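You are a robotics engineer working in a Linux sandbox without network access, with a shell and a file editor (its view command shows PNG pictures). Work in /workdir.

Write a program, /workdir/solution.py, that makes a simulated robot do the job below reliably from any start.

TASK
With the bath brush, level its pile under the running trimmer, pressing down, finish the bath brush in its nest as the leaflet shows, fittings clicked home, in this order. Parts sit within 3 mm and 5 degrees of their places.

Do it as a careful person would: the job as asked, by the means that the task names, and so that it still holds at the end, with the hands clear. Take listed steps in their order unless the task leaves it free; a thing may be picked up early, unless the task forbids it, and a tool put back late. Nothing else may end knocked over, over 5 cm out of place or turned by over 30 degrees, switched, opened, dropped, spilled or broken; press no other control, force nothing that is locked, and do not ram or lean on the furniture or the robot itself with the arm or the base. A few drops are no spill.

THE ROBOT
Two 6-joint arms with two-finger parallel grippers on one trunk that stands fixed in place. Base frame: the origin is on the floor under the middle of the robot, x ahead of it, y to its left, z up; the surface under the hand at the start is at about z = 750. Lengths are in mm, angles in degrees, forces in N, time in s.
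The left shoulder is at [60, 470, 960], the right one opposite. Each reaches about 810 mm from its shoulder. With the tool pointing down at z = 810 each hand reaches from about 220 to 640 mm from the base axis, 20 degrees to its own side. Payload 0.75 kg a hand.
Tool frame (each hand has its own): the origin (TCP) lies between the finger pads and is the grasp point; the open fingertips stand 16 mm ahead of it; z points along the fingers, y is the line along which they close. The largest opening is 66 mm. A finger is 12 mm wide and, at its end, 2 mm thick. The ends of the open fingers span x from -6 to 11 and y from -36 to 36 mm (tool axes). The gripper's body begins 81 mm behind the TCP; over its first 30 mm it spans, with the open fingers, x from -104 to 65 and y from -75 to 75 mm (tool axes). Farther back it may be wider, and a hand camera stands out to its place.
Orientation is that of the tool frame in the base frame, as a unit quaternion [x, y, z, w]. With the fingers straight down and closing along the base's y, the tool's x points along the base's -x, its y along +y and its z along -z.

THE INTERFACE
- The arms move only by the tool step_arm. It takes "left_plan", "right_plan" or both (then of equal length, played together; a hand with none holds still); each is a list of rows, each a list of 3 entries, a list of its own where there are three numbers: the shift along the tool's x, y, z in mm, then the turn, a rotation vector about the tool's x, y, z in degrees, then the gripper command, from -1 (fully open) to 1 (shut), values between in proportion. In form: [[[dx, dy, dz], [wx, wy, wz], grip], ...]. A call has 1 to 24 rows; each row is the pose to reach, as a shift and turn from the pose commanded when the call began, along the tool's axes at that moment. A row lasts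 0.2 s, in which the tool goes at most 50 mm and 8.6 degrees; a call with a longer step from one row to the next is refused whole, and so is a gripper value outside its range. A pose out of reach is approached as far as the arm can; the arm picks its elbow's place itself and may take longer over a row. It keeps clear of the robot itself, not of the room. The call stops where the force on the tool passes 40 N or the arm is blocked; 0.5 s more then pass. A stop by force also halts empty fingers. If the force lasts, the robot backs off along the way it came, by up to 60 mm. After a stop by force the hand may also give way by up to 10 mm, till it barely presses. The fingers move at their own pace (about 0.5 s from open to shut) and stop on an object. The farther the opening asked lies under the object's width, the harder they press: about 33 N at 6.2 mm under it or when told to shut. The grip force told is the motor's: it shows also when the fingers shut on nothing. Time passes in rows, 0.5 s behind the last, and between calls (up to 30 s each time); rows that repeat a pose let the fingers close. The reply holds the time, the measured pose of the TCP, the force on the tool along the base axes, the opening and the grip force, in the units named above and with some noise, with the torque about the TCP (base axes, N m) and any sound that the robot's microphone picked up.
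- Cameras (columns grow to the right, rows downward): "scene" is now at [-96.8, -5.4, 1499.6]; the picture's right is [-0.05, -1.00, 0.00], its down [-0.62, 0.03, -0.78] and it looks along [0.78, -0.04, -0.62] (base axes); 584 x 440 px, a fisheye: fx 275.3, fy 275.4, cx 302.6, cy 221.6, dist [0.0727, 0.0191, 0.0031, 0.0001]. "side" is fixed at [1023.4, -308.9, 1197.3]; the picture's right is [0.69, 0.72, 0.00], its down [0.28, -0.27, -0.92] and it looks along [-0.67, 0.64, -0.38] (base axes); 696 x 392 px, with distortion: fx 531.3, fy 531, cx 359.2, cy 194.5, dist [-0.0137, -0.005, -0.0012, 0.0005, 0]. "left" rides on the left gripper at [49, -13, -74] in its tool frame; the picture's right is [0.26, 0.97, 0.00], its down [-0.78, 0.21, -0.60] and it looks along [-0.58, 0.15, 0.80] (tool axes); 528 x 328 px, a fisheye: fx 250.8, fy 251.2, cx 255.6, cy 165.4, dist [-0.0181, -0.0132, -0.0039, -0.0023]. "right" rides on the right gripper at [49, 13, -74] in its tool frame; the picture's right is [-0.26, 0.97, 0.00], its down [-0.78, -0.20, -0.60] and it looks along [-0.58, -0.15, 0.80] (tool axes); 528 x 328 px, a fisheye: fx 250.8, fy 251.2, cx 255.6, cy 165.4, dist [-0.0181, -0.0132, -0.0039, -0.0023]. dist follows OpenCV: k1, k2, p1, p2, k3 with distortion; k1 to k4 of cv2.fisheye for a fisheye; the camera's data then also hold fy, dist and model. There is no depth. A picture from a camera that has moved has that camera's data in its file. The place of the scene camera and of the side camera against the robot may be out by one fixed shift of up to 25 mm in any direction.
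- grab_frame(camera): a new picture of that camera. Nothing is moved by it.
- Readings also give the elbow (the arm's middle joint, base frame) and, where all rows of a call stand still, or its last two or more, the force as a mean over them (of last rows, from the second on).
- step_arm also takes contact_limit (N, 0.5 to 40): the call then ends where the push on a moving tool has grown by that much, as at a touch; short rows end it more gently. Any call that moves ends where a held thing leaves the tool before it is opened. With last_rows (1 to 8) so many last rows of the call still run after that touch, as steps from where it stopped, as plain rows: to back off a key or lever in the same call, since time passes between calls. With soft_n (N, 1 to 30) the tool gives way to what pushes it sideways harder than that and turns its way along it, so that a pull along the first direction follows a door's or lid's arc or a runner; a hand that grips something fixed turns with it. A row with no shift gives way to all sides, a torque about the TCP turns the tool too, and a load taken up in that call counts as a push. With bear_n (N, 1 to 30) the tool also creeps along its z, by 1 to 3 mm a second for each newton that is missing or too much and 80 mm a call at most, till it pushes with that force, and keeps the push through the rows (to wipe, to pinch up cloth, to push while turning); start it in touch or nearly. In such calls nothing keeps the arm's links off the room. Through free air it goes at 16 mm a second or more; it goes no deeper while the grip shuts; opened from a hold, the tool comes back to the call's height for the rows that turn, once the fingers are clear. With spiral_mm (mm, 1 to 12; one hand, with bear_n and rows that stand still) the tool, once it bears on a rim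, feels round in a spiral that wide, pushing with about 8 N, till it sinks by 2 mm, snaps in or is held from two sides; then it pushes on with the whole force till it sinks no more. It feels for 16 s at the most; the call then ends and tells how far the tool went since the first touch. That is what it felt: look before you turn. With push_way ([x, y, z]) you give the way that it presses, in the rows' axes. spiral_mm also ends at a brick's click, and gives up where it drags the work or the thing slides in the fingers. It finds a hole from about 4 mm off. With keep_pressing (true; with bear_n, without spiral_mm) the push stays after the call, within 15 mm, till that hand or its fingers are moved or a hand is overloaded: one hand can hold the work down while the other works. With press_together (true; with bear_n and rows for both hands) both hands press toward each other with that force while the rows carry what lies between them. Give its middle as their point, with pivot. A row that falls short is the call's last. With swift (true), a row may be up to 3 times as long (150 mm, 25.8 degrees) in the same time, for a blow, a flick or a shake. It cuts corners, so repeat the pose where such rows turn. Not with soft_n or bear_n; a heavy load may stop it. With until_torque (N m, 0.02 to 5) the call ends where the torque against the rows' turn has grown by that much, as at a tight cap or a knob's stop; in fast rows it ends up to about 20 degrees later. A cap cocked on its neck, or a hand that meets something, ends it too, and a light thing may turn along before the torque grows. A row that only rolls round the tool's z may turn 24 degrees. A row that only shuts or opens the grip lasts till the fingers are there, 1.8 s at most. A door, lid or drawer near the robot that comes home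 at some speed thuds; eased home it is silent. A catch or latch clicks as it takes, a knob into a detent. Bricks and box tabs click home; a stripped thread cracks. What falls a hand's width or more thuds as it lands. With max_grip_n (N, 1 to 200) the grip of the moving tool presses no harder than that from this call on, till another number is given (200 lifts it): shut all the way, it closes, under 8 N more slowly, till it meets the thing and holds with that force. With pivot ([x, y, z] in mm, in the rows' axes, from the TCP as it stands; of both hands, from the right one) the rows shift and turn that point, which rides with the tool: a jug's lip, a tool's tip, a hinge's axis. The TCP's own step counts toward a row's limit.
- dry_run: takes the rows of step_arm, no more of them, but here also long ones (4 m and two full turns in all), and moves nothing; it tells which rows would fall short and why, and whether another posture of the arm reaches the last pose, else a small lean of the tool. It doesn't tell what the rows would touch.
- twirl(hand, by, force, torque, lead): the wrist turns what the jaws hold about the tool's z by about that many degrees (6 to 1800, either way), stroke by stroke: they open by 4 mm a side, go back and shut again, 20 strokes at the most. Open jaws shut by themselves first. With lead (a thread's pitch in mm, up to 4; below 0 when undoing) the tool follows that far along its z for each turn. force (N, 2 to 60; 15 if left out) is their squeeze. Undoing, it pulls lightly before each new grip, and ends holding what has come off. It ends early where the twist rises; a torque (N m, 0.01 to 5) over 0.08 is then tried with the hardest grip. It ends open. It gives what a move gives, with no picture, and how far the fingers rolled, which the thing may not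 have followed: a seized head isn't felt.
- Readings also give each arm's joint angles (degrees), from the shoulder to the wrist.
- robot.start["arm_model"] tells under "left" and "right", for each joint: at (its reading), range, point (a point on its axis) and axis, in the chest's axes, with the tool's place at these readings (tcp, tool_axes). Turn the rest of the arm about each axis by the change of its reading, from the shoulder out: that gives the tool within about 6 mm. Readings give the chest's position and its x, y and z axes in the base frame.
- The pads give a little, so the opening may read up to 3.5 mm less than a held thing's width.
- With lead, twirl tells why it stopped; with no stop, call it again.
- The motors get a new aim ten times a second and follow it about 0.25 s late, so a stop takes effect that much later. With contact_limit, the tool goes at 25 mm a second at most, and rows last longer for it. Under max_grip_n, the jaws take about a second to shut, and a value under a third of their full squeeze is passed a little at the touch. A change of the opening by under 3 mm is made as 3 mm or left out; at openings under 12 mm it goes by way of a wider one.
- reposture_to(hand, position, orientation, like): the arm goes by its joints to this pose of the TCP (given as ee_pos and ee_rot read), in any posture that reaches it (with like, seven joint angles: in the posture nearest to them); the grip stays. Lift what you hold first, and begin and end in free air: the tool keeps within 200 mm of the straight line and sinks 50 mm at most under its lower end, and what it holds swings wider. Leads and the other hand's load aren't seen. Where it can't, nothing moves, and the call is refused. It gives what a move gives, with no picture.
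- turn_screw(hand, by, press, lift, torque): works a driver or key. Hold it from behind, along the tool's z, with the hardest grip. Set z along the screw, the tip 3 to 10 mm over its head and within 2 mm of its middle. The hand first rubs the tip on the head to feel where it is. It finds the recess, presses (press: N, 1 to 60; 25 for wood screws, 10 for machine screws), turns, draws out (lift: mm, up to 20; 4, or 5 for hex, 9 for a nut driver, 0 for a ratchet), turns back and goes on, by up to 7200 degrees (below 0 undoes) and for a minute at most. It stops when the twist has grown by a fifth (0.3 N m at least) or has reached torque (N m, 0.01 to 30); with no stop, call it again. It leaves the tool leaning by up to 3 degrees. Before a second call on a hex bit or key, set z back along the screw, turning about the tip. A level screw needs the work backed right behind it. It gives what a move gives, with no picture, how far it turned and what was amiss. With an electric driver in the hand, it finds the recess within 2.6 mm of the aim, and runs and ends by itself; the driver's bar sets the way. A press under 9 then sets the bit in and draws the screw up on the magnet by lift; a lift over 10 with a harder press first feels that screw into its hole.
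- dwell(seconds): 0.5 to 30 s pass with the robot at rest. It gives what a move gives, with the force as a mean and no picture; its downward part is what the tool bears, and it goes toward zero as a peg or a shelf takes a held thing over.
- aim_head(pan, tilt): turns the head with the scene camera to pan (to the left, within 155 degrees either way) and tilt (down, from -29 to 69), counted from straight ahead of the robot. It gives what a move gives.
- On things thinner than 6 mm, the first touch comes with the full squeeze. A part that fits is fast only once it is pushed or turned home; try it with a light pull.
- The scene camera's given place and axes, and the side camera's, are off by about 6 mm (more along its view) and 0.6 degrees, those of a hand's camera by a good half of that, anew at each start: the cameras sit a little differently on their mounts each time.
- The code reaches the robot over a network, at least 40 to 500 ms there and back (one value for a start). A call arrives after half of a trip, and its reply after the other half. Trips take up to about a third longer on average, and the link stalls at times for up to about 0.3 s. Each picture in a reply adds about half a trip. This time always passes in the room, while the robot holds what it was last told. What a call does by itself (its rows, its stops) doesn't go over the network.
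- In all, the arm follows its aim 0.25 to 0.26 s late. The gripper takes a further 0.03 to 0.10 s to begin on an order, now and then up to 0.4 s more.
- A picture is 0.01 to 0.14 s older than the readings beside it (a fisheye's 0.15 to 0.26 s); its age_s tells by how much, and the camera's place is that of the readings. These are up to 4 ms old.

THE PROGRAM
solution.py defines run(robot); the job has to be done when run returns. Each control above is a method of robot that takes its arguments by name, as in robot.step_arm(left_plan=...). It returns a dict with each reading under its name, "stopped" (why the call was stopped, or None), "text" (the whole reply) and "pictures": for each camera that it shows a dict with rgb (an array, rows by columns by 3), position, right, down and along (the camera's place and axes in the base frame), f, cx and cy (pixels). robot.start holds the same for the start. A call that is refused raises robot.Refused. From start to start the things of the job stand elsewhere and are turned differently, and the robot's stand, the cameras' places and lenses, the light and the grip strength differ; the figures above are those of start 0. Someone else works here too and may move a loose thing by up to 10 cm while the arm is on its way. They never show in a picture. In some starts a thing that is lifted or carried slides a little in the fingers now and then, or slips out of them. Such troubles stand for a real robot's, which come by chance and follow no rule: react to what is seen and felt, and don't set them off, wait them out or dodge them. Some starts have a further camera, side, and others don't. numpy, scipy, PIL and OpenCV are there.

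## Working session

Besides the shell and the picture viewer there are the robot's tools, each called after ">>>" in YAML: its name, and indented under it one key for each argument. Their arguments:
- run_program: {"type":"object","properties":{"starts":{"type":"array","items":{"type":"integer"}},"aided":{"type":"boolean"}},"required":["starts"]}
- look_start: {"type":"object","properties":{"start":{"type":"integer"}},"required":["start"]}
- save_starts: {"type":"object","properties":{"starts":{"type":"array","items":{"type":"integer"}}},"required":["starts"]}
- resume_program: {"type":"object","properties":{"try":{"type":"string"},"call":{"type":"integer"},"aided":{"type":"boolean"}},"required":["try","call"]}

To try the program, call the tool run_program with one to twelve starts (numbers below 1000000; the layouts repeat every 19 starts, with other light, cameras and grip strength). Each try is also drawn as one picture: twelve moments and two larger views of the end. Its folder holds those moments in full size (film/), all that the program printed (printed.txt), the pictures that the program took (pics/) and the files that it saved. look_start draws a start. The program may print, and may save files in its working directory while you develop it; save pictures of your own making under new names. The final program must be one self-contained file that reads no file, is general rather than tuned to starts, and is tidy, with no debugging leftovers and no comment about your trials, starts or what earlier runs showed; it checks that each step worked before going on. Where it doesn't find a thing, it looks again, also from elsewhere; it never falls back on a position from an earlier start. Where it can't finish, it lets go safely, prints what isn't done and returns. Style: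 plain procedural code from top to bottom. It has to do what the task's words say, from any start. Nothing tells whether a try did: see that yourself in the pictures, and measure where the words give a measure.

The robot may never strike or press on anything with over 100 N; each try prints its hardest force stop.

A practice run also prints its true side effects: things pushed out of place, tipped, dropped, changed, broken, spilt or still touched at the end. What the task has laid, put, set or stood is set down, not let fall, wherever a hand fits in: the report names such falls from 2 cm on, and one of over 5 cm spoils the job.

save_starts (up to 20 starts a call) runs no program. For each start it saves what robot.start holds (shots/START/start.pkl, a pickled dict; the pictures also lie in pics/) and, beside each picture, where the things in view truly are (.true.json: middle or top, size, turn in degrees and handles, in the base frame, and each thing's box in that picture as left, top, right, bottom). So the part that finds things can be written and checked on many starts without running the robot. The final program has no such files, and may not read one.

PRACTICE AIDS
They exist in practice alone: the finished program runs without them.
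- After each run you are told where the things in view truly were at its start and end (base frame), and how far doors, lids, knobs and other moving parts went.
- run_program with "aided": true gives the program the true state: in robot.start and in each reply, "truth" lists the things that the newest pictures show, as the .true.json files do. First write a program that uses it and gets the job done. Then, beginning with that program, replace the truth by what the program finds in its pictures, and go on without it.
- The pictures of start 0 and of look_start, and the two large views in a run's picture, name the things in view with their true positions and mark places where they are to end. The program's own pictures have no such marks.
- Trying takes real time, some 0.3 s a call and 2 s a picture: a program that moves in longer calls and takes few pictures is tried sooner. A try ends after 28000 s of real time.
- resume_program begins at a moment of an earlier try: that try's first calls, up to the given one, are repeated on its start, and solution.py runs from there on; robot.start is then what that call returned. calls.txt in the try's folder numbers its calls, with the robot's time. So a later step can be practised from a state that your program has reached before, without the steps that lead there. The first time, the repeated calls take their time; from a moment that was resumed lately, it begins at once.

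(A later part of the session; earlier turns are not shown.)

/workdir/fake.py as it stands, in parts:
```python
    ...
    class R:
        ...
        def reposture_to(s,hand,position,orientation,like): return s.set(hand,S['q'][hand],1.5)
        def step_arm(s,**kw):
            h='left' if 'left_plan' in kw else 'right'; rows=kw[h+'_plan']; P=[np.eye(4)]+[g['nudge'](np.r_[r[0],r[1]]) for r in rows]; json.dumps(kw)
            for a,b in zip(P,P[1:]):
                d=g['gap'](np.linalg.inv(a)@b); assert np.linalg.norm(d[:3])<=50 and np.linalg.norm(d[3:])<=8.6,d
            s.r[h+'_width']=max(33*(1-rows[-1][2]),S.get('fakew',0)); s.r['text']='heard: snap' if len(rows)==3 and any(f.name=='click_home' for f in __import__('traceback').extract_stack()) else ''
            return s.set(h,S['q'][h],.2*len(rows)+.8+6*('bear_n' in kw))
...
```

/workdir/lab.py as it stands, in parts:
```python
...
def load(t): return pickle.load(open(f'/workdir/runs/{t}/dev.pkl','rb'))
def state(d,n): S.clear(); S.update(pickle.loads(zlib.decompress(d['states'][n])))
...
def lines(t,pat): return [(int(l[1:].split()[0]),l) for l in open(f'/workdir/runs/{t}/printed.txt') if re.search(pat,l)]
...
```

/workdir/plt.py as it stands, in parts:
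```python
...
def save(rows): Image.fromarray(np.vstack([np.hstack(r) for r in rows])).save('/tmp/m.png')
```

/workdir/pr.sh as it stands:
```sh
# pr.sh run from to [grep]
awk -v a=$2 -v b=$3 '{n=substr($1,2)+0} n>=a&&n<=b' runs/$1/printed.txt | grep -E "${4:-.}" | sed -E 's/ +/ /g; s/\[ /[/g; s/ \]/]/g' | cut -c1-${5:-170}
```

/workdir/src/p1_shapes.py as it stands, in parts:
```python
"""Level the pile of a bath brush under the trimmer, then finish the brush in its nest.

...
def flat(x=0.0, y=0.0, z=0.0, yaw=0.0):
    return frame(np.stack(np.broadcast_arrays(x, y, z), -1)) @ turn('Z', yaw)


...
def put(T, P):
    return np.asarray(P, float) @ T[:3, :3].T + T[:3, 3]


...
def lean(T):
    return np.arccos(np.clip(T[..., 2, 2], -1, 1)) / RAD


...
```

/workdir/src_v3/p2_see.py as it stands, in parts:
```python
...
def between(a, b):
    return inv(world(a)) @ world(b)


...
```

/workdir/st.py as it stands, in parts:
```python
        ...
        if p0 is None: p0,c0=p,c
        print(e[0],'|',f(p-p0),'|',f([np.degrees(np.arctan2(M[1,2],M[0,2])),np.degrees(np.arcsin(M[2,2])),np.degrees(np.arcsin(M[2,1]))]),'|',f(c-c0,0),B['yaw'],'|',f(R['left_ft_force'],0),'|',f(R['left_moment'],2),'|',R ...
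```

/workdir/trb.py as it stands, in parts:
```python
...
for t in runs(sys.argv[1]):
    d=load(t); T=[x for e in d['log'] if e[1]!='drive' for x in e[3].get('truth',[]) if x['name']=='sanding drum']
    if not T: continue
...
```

```bash
cd /workdir; python - <<'EOF'
from PIL import Image
a=[Image.open(f'/workdir/runs/060_start{s}.jpg').resize((845,525)) for s in ('281/fit066','281/fit068','281/fit184','281/fit089')]
m=Image.new('RGB',(1690,1050))
for i,x in enumerate(a): m.paste(x,(845*(i%2),525*(i//2)))
m.save('/tmp/m.jpg',quality=90)
EOF
bash pr.sh 060_start281 84 184 'look|take|TEXT|sliding' 170 | cut -c1-150 | head -40
```

```text
[85 122s] look l l-1.00 l+0.17 r+0.67 bh0.89 tr0.67 
[85 122s] > sliding_grasp (13, -4) 160.0 52 15 [[85, 78, 71, 65, 57], [-1, -22, -24, -21, -18]]
[87 124s] look l l-1.00 l+0.30 r+0.38 bh0.87 tr0.66 
[89 126s] look l l-1.00 l+0.50 r+0.93 bh0.62 tr0.61 
[92 129s] look l l-1.00 l+0.06 r+0.81 bh0.58 tr0.58 held [159.7 -0.4 11.8 78.6 -0.5 161.4]
[92 129s] > take left brush in hand [159.7 -0.4 11.8 78.6 -0.5 161.4] w 33.2 TRUE [689 168 1013] yaw 155.0 tilt 0 est-true [-9. -1.3 0.7]
[93 129s] look r l-0.69 r-0.78 r+0.78 bh0.68 tr0.51 
[97 145s] TEXT stopped in row 10 (left hand): the force on the tool passed its limit at 40 N (the readings are from after the stop); the commanded pos
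[99 148s] look r l-1.00 l+0.62 r-0.77 r+0.79 bh0.35 tr0.51 lt0.19 
[102 156s] look l l-1.00 l+0.18 r+0.62 bh0.63 tr0.58 held [156.4 -0.3 11.2 -71.6 -1.6 -165.1]
[103 156s] look r l-0.82 l+0.12 r-0.77 r+0.79 bh0.60 tr0.52 lt0.31 
[106 160s] look l l-1.00 l+0.13 r+0.60 bh0.89 tr0.66 
[106 160s] > sliding_grasp (13, -4) 160.0 52 15 [[87, 79, 72, 65, 57], [0, -23, -24, -21, -18]]
[108 163s] look l l-1.00 l+0.34 r+0.29 bh0.80 tr0.67 
[110 165s] look l l-1.00 l+0.47 r+0.81 bh0.64 tr0.61 
[113 169s] look l l-1.00 r+0.73 bh0.55 tr0.60 held [160. -0.3 11.7 78.4 0.7 161.6]
[113 169s] > take left brush in hand [160. -0.3 11.7 78.4 0.7 161.6] w 33.2 TRUE [685 177 1013] yaw 154.0 tilt 0 est-true [-7.9 -0.1 0.6]
[114 169s] look r l-0.64 r-0.77 r+0.79 bh0.77 tr0.53 
[120 190s] TEXT heard: thud | stopped in row 4 (left hand): the force on the tool passed its limit at 40 N (the readings are from after the stop); the
[122 193s] look r l-1.00 l+0.62 r-0.78 r+0.79 bh0.17 tr0.51 lt0.18 
[125 201s] look l l-1.00 r+0.78 bh0.43 tr0.59 held [161.4 -0.5 8.1 70.4 2.3 165.1]
[126 201s] look r l-0.79 r-0.77 r+0.79 bh0.27 tr0.52 lt0.23 
[129 205s] look l l-1.00 l+0.20 r+0.64 bh0.50 tr0.66 
[129 205s] > sliding_grasp (13, -4) 160.0 52 15 [[87, 78, 72, 65, 57], [1, -22, -24, -20, -17]]
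[131 208s] look l l-1.00 l+0.27 r+0.53 bh0.37 tr0.67 
[133 210s] look l l-1.00 l+0.43 r+0.81 bh0.30 tr0.60 
[136 213s] look l l-0.92 l+0.09 r+0.88 bh0.34 tr0.56 held [159.8 -1.2 11.6 78.5 -0.9 161.2]
[136 213s] > take left brush in hand [159.8 -1.2 11.6 78.5 -0.9 161.2] w 33.6 TRUE [672 186 1013] yaw 154.0 tilt 0 est-true [6.7 -7.5 1.5]
[137 213s] look r l-0.54 r-0.78 r+0.79 bh0.50 tr0.53 
[150 251s] look r l-1.00 r-0.78 r+0.80 bh0.27 tr0.50 lt0.07 
[156 265s] look l l-1.00 l+0.23 r+0.73 bh0.34 tr0.60 held [159.2 -1.2 11. -69.9 0.1 -165.2]
[157 265s] look r l-0.67 r-0.77 r+0.81 bh0.40 tr0.53 lt0.22 
[160 270s] look l l-1.00 l+0.27 r+0.43 bh0.39 tr0.65 
[160 270s] > sliding_grasp (38, -16) 190.0 52 17 [[96, 86, 78, 70, 59], [1, -25, -21, -17, -14]]
[162 273s] look l l-1.00 l+0.63 r+0.93 bh0.35 tr0.55 
[164 276s] look l l-1.00 l+0.46 r+0.74 bh0.34 tr0.54 
[167 279s] look l l-1.00 l+0.08 r+1.00 bh0.36 tr0.51 held [191.4 -1.7 11.1 79.3 -0.7 161.4]
[167 279s] > take left brush in hand [191.4 -1.7 11.1 79.3 -0.7 161.4] w 33.9 TRUE [671 191 1013] yaw 156.0 tilt 0 est-true [6.1 -8.8 0.6]
[168 279s] look r l-0.78 r-0.77 r+0.79 bh0.65 tr0.53 
[184 323s] look r l-1.00 r-0.77 r+0.79 bh0.49 tr0.52 lt0.07 
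```

View /tmp/m.jpg

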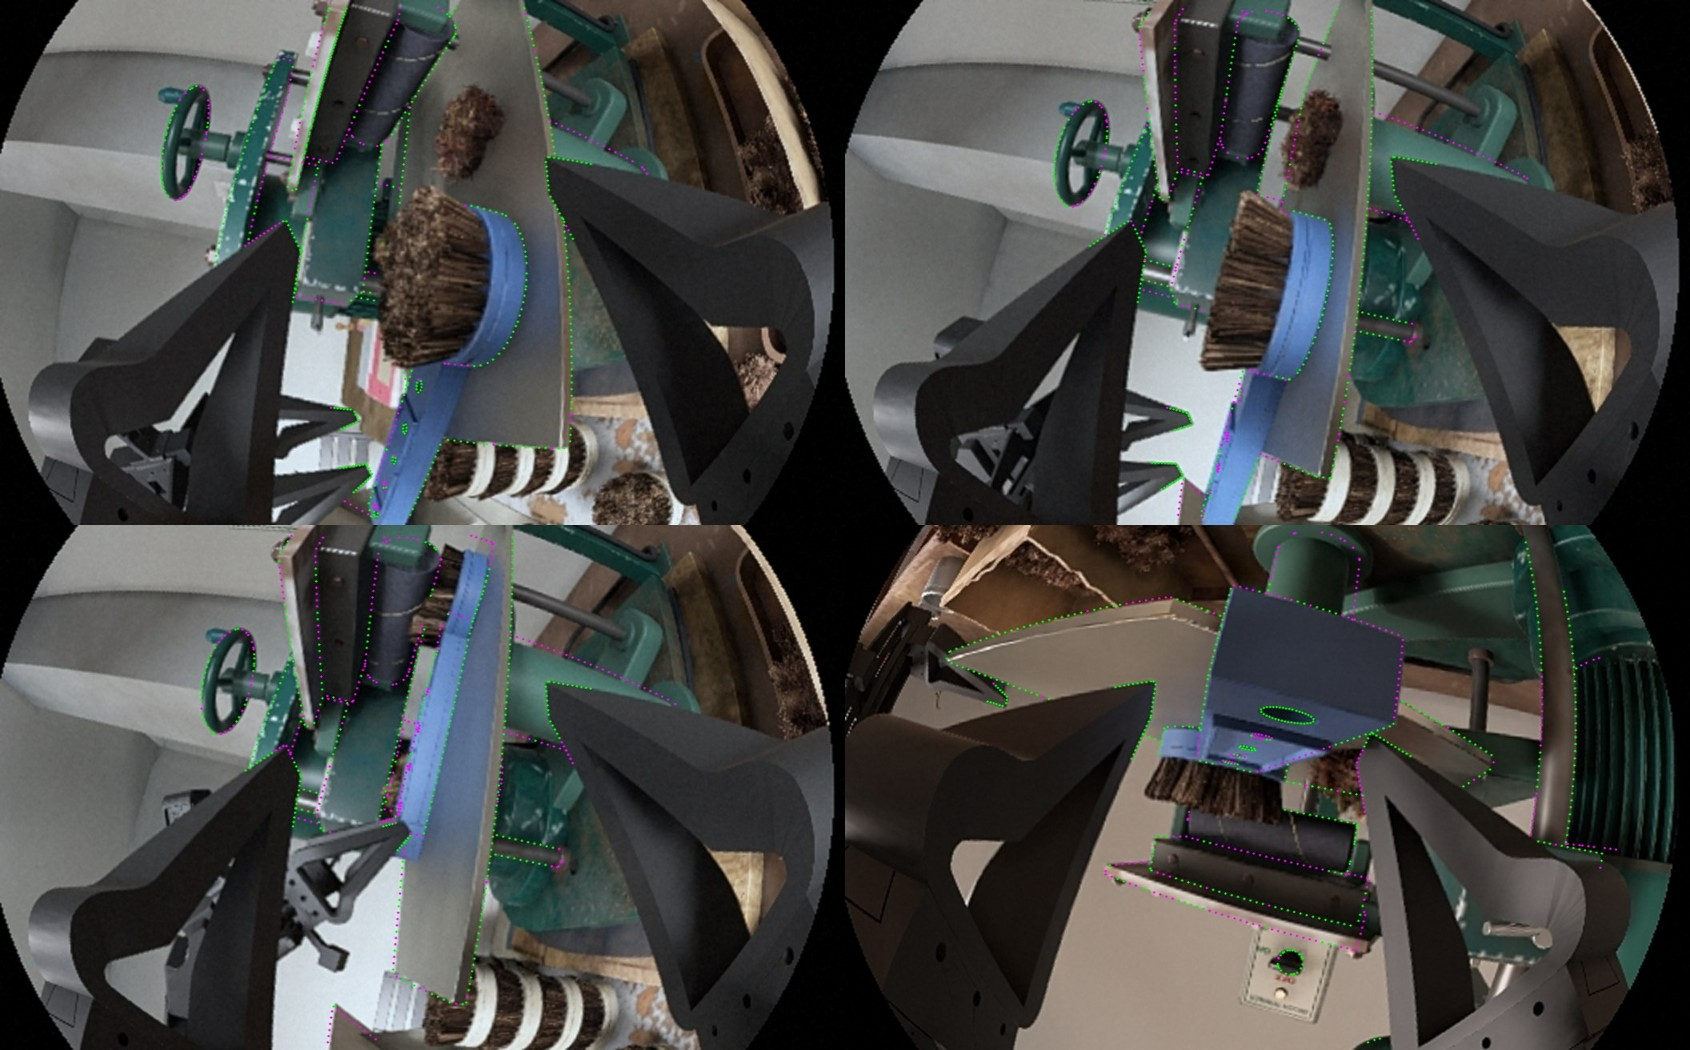

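```bash
cd /workdir; cat > sw.py <<'EOF'
"""sw.py run lo hi: slides with true head and wads"""
exec(open('lab.py').read())
t=sys.argv[1]; d=load(t); lo,hi=map(int,sys.argv[2:4]); drum=[x for e in d['log'] if e[1]!='drive' for x in e[3].get('truth',[]) if x['name']=='sanding drum'][0]['centre']
M=inv(flat(*drum[:2],990,1.7)); L=dict(lines(t,'> slide')); I=lambda v:' '.join(str(int(round(x))) for x in v)
for e in d['log']:
    if e[1]=='step_arm' and lo<=e[0]<=hi:
        r=e[3]; T=r.get('truth',[]); B=[x for x in T if x['name']=='bath brush']
        W=[I(put(M,x['centre']))+(f" t{x['tilt']}" if x.get('tilt') else '') for x in T if ('wad' in x['name'] or 'clump' in x['name']) and x['centre'][2]>985]
        state(d,e[0]); G=between('trimmer','left')
        print(e[0],(re.findall(r'\[[^\]]*\]',L.get(e[0],''))+['',''])[1].replace('.','').replace('  ',' '),'head',*([I(put(M@flat(*B[0]['centre'],B[0]['yaw']),(-77,0,-23))),f"s{181.7-B[0]['yaw']:.0f} t{B[0].get('tilt')}"] if B else []),'| tip',I(G[:3,3]),round(180-lean(G)),'F',I(r['left_ft_force']),'w',r['left_width'],W,'STOP' if r['stopped'] else '')
EOF
python sw.py 060_start281 91 98; python sw.py 060_start281 115 121;python sw.py 060_start281 138 149; echo; python sw.py 060_start275 93 104
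```

```text
91  head -77 -19 0 s27 t0 | tip -218 54 11 52 F 0 2 -1 w 33.2 ['-106 75 11', '-19 -40 10'] 
94 [-69 -17] head -74 -24 0 s25 t0 | tip -218 44 10 48 F -5 5 2 w 33.2 ['-106 75 11', '-15 -42 10'] 
95 [-62 -15] head -67 -20 0 s21 t0 | tip -214 39 10 47 F -6 4 4 w 33.2 ['-106 75 11', '-9 -43 10'] 
96 [-54 -13] head -58 -15 0 s18 t0 | tip -209 34 10 48 F -7 5 3 w 33.2 ['-106 75 11', '-4 -44 10'] 
97  head -61 -19 0 s18 t1 | tip -206 29 9 47 F 5 -2 2 w 33.6 ['-106 75 11', '0 -45 10'] STOP
115 [-72 -12] head -76 -19 0 s25 t0 | tip -219 49 10 48 F -8 5 2 w 33.2 ['-106 75 11', '0 -45 10'] 
116 [-64 -13] head -68 -15 0 s21 t0 | tip -215 42 10 48 F -7 6 3 w 33.2 ['-106 75 11', '0 -45 10'] 
117 [-57 -13] head -58 -15 0 s18 t0 | tip -208 34 10 47 F 1 1 6 w 33.2 ['-106 75 11', '0 -45 10'] 
118 [-49 -11] head -51 -13 0 s15 t0 | tip -204 29 9 48 F -7 5 3 w 33.2 ['-106 75 11', '0 -46 10'] 
119 [-41 -10] head -42 -6 0 s15 t0 | tip -194 35 10 47 F -9 3 3 w 33.2 ['-106 75 11', '4 -47 10'] 
120  head -52 -4 0 s16 t0 | tip -192 36 9 47 F 6 -3 2 w 33.9 ['-106 75 11'] STOP
138 [-70 -11] head -90 -10 0 s25 t0 | tip -219 50 11 48 F -7 5 2 w 33.6 ['-106 75 11'] 
139 [-63 -13] head -83 -14 0 s21 t0 | tip -215 38 11 48 F -7 5 2 w 33.6 ['-106 75 11'] 
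140 [-55 -13] head -75 -12 0 s18 t0 | tip -210 32 11 47 F -8 5 2 w 33.6 ['-106 75 11'] 
141 [-48 -11] head -66 -8 0 s15 t0 | tip -203 28 11 48 F -7 5 3 w 33.6 ['-106 75 11'] 
142 [-40 -10] head -56 0 0 s15 t0 | tip -192 37 11 48 F -10 3 3 w 33.6 ['-106 75 11'] 
143 [-33 -8] head -49 3 0 s14 t0 | tip -185 39 11 47 F -9 3 2 w 33.6 ['-106 75 11'] 
144 [-25 -6] head -41 3 0 s15 t0 | tip -177 40 11 48 F -9 4 3 w 33.6 ['-106 75 11'] 
145 [-18 -6] head -35 1 0 s15 t0 | tip -171 38 11 48 F -11 4 4 w 33.6 ['-106 75 11'] 
146 [-10 -5] head -28 0 0 s15 t0 | tip -164 36 11 48 F -9 4 3 w 33.6 ['-106 75 11'] 
147 [-2 -5] head -21 -2 0 s15 t0 | tip -158 35 11 48 F -10 4 2 w 33.6 ['-106 75 11'] 
148 [ 5 -4] head -13 -1 0 s15 t0 | tip -149 36 11 48 F -11 5 4 w 33.6 ['-106 75 11'] 
149 [13 -4] head -7 -2 0 s16 t0 | tip -143 36 11 47 F -11 3 3 w 33.6 ['-106 75 11'] 

93 [-69 -17] head -77 -28 0 s25 t0 | tip -217 43 10 48 F -7 4 2 w 33.6 ['-131 54 11', '-36 32 10'] 
94 [-62 -15] head -70 -23 0 s21 t0 | tip -214 39 10 48 F -6 3 4 w 33.6 ['-131 54 11', '-34 36 10'] 
95 [-54 -13] head -61 -18 0 s18 t0 | tip -207 33 10 47 F -1 1 4 w 33.6 ['-131 54 11', '-30 44 10'] 
96 [-47 -11] head -65 -25 0 s18 t0 | tip -206 25 8 47 F -9 6 1 w 33.9 ['-131 54 11', '-29 49 10'] 
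97 [-40 -9] head -52 -12 0 s17 t0 | tip -194 35 8 47 F -6 2 3 w 33.9 ['-130 59 11', '-26 52 10'] 
98 [-32 -8] head -44 -7 0 s16 t0 | tip -185 39 8 47 F -10 4 2 w 33.9 ['-129 64 11', '-23 57 10'] 
99 [-25 -6] head -36 -7 0 s16 t0 | tip -179 39 8 47 F -11 4 3 w 33.9 ['-128 65 11', '-21 59 10'] 
100 [-17 -6] head -29 -8 0 s16 t0 | tip -171 38 8 47 F -10 4 1 w 33.9 ['-127 66 11', '-20 60 10'] 
101 [-10 -5] head -23 -8 0 s16 t0 | tip -164 37 8 47 F -11 4 2 w 33.9 ['-126 67 11', '-20 60 10'] 
102 [-2 -5] head -16 -7 0 s16 t0 | tip -157 38 8 47 F -10 4 1 w 33.9 ['-124 69 11', '-19 62 10'] 
103 [ 5 -4] head -8 -7 0 s16 t0 | tip -149 37 8 47 F -5 0 3 w 33.9 ['-122 71 11', '-19 61 10'] 
104 [13 -4] head 1 -8 0 s16 t0 | tip -140 37 8 48 F 5 -5 7 w 33.9 ['-121 73 11', '-19 61 10'] 
```

```bash
cd /workdir && wc src/*.py && cat src/p1*.py
```

```text
  106   895  7179 src/dev.py
  211  1339  9367 src/p1_shapes.py
  310  1914 13433 src/p2_see.py
  311  2082 13828 src/p3_move.py
   80   537  3914 src/p4_start.py
  506  3078 21358 src/p5_job.py
 1524  9845 69079 total
"""Level the pile of a bath brush under the trimmer, then finish the brush in its nest.

Wire models of the things are fitted to the edges in the pictures. One Kalman filter holds
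their poses together with the errors of the arms and cameras. The arms are moved by their
joints, with sag, friction and the wanted push added to each command.
Lengths are in mm, angles in degrees and forces in N; a pose is a 4 x 4 matrix.
"""
import cv2
import numpy as np
from numpy.linalg import inv, norm
from scipy.spatial import ConvexHull
from scipy.spatial.transform import Rotation as Rot

RAD = np.pi / 180
HANDS = ('left', 'right')
SIDE = {'left': -1.0, 'right': 1.0}
BENCH_Z, BOARD_Z, TRIMMER_Z = 750.0, 766.0, 990.0
S = {}  # all that is known during a run


class Trouble(Exception):
    """A step cannot be done."""


class Lost(Trouble):
    """A part is not where it should be."""


# ---------------------------------------------------------------- poses

def frame(p=(0, 0, 0), R=np.eye(3)):
    p = np.asarray(p, float)
    T = np.zeros(np.broadcast_shapes(p.shape[:-1], R.shape[:-2]) + (4, 4))
    T[..., :3, :3], T[..., :3, 3], T[..., 3, 3] = R, p, 1
    return T


def turn(axes, *angles):
    angles = np.stack(np.broadcast_arrays(*angles), -1).astype(float)
    R = Rot.from_euler(axes, angles.reshape(-1, len(axes)), degrees=True).as_matrix()
    return frame(R=R.reshape(angles.shape[:-1] + (3, 3)))


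def flat(x=0.0, y=0.0, z=0.0, yaw=0.0):
    return frame(np.stack(np.broadcast_arrays(x, y, z), -1)) @ turn('Z', yaw)


def up(dz):
    return flat(z=dz)


def nudge(d):
    return frame(d[:3], Rot.from_rotvec(d[3:] * RAD).as_matrix())


def gap(T):
    return np.r_[T[:3, 3], Rot.from_matrix(T[:3, :3]).as_rotvec() / RAD]


def put(T, P):
    return np.asarray(P, float) @ T[:3, :3].T + T[:3, 3]


def heading(v):
    return np.arctan2(v[1], v[0]) / RAD


def lean(T):
    return np.arccos(np.clip(T[..., 2, 2], -1, 1)) / RAD


def grid(*values):
    return [a.ravel() for a in np.meshgrid(*values)]


def lacking(*amounts):
    return (np.maximum(amounts, 0) ** 2).sum(0)


def adjoint(T):
    """Takes a small motion in the axes of T to the axes that T is given in."""
    A = np.zeros((6, 6))
    A[:3, :3] = A[3:, 3:] = T[:3, :3]
    A[:3, 3:] = np.cross(T[:3, 3], T[:3, :3].T).T * RAD
    return A


# ---------------------------------------------------------------- shapes

def ring(r, z, x=0.0, y=0.0, n=32):
    a = np.arange(n) * 2 * np.pi / n
    return np.c_[x + r * np.cos(a), y + r * np.sin(a), np.full(n, float(z))]


def rect(x0, x1, y0, y1, z):
    return np.array([[x0, y0, z], [x1, y0, z], [x1, y1, z], [x0, y1, z]], float)


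def solid(tone, *points):
    """A convex body. Its outline is sought in that tone; with no tone it only hides others."""
    v = np.vstack(points).astype(float)
    hull = ConvexHull(v)
    edges, faces = [], []
    for f, (corners, neighbours) in enumerate(zip(hull.simplices, hull.neighbors)):
        for k, g in enumerate(neighbours):
            if g > f and hull.equations[f, :3] @ hull.equations[g, :3] < 0.99999:
                edges.append(np.delete(corners, k))
                faces.append(hull.equations[[f, g]])
    planes = np.unique(hull.equations.round(4), axis=0)
    return dict(tone=tone, v=v, e=np.array(edges), faces=np.array(faces), planes=planes)


def box(tone, x0, x1, y0, y1, z0, z1):
    return solid(tone, rect(x0, x1, y0, y1, z0), rect(x0, x1, y0, y1, z1))


def post(tone, r, z0, z1, x=0.0, y=0.0, n=32):
    return solid(tone, ring(r, z0, x, y, n), ring(r, z1, x, y, n))


def mark(tone, v, closed=True):
    """A line or the rim of a hole on a face."""
    i = np.arange(len(v) if closed else len(v) - 1)
    return dict(tone=tone, v=v, e=np.c_[i, (i + 1) % len(v)])


def finger(side):
    """A finger, from the middle of its tip's inner edge."""
    tip = [[5.05, 0, 0], [-5.05, 0, 0], [5.05, 1, 0], [-5.05, 1, 0],
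           [8.12, 1.62, -15], [8.12, 7.32, -15], [-10.27, 1.39, -15], [-10.27, 5.2, -15]]
    blade = [[8.5, 1.2, -14.6], [8.5, 7.7, -14.6], [-10.7, 1, -14.6], [-10.7, 5.6, -14.6],
             [15.5, 5.5, -50.8], [15.5, 22.4, -50.8], [-28.7, 6.3, -67.8], [-28.7, 20, -67.8]]
    knuckle = [ring(8.6, y, 14.7, -66.8, 12)[:, [0, 2, 1]] for y in (5, 26)]
    knuckle.append([[13.7, 4, -47], [13.7, 20, -47], [-10, 4, -52], [-30.4, 5, -66], [-30.4, 26, -66]])
    mirror = np.array([1, side, 1])
    return [solid('dark', mirror * tip), solid(None, mirror * blade), solid(None, mirror * np.vstack(knuckle)),
            box(None, -21, 17, 5 * side, 26 * side, -97, -67)]


NEST = flat(-165.1, -54.8)
PINS = put(NEST, [(x, side * y, 0) for x, y in ((-33.8, 33.7), (33.8, 33.7), (165.6, 22.6)) for side in (-1, 1)])
HANDLE_END, HANDLE_TOP = 195.5, 18.0
PAD_X, GRIP_X, RIVET_PITCH, EYELET_X = 64.0, 124.3, 27.5, 181.6
TABLE = np.array([[-231.8, -107, 0], [-245.8, 35.5, 0], [-135.6, 132.2, 0], [146, 133.7, 0], [143, -83, 0]])
TOMMY_BAR = np.array([[-169, 127, 57], [-180, 192, 57], [-131, 192, 57], [-131, 127, 57]])
CARD = np.array([[0, -208, 4], [0, 208, 4], [151, 208, 264], [151, -208, 264]])

# What the things look like. The origin of a loose part is the middle of its foot (the brush:
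# of its head), that of the board lies in its top, that of the trimmer on its table under the drum.
LOOKS = {
    'finger -': finger(-1),
    'finger +': finger(1),
    'board': [box('wood', -229, 229, -109, 109, -16, 0), box('dark', 74.7, 214.5, -4.8, 89.9, 0, 8),
              mark('line', put(NEST, ring(41.7, 0.4, n=64))),
              mark('line', put(NEST, rect(38, 194.6, -16.7, 16.7, 0.4)), closed=False)]
             + [post('grey', 3.6, 0, 7, x, y) for x, y, _ in PINS],
    'brush': [box('blue', 38, 195.1, -16.7, 16.7, 0, HANDLE_TOP), post('blue', 41.6, 0, 18),
              solid(None, ring(38, 16), ring(47, 46)),
              mark('dark', ring(3.8, HANDLE_TOP, PAD_X)), mark('dark', ring(5.45, HANDLE_TOP, EYELET_X))]
             + [mark('dark', ring(3.0, HANDLE_TOP, GRIP_X + k * RIVET_PITCH)) for k in (-1, 0, 1)],
    'grip': [box('brown', -41.6, 41.6, -12, 12, 0, 11)]
            + [mark('dark', ring(3.25, 11, k * RIVET_PITCH)) for k in (-1, 0, 1)],
    'rivet': [post('brass', 5.7, 22.8, 27.6), post('brass', 2.75, 0, 22.8), mark('brass', ring(5.7, 27.6))],
    'pad': [post('red', 9.7, 11.7, 19.5), post('red', 3.5, 0, 11.7)],
    'eyelet': [post('any', 9, 17.3, 22.4), post('steel', 5.3, 0, 17.3),
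               mark('dark', ring(3.1, 22.4)), mark('grey', ring(9.05, 22.4))],
    'loop': [solid('light', *[ring(8.8 + 2.2 * np.cos(a), 2.2 * np.sin(a), 0, 24.5)[:, [0, 2, 1]]
                              for a in np.linspace(-np.pi / 2, np.pi / 2, 7)]),
             post('light', 5.85, 14, 16), post('light', 3, 0, 14)],
    'trimmer': [solid('any', TABLE, TABLE - (0, 0, 5)),
                solid('dark', *[ring(20, y, 0, 54)[:, [0, 2, 1]] for y in (-66, 66)]),
                box('dark', -34, 25, -84, 84, 76, 104.5), box('light', -65.8, 23, -105, 88, 104.5, 111.7),
                box('any', -131.7, 130, 126.2, 203, 27.8, 85), post('red', 10.6, -185, 146.5, -109.5, 177.3),
                box('green', -128.8, 130, 145.5, 212.5, 146.5, 167.7), post('green', 36, -186, -6, -28.7, 4),
                post('green', 90, 20.7, 153, -12.4, 318.3), post('dark', 84.6, -120, 20.7, -12.4, 318.3),
                solid('green', *[ring(r, z, 9.3, 177.8) for r, z in ((62, 237), (66, 243), (62, 249))]),
                solid('dark', *[ring(15.3, x, 13.6, 218)[:, [2, 0, 1]] for x in (159, 167)]),
                post(None, 44, -240, -56, -285, 132.5)],
    'leaflet': [solid('light', CARD, CARD + (2, 0, -1))],
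}

# What the arms have to keep clear of. The stacks of brushes stand at the trimmer's foot.
BULK = {
    'room': [box(None, -900, 2000, -2000, 2000, 0, BENCH_Z), box(None, -400, 175, -700, 700, 0, 836),
             box(None, -200, -20, -90, 90, 0, 1600)]
            + [post(None, 85, 0, 1000, 60, y, 8) for y in (-470, 470)],
    'board': [box(None, -230, 230, -110, 110, -40, 0), box(None, 75, 215, -5, 90, -20, 8)]
             + [post(None, 4, -20, 7, x, y, 8) for x, y, _ in PINS],
    'leaflet': [solid(None, CARD + (0, 0, 4), CARD + (3, 0, 4), CARD * (1.15, 1, 0))],
    'trimmer': [solid(None, TABLE, TABLE - (0, 0, 12)), box(None, -66, 30, -110, 130, 80, 115),
                box(None, -131, 130, 126, 205, 28, 250), solid(None, TOMMY_BAR, TOMMY_BAR + (0, 0, 10)),
                post(None, 13, -240, 28, -105, 176, 8), post(None, 98, -240, 160, -12, 318, 8),
                post(None, 48, -240, -56, -285, 132.5, 8), post(None, 48, -240, -104, -289, 318, 8),
                post(None, 48, -240, -194, -335, 8, 8), box(None, -235, 200, -420, 420, -240, -150)],
    'brush': [post(None, 48, 0, 46, n=8), box(None, 0, 196, -17, 17, 0, HANDLE_TOP)],
    'grip': [box(None, -42, 42, -12, 12, 0, 11)],
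    'rivet': [post(None, 6, 0, 28, n=8)],
    'pad': [post(None, 10, 0, 20, n=8)],
    'eyelet': [post(None, 9, 0, 23, n=8)],
    'loop': [box(None, -11, 11, -5, 5, 0, 36)],
}

# Where the parts are first looked for, in the axes of the board.
LAID_OUT = {'brush': (-164.5, 52.4), 'grip': (144.8, -54.8), 'rivet 1': (95, 15), 'rivet 2': (145, 15),
            'rivet 3': (195, 15), 'pad': (95, 70), 'eyelet': (145, 70), 'loop': (195, 70)}


def kind(name):
    return name[-8:] if 'finger' in name else name.split()[0]
```

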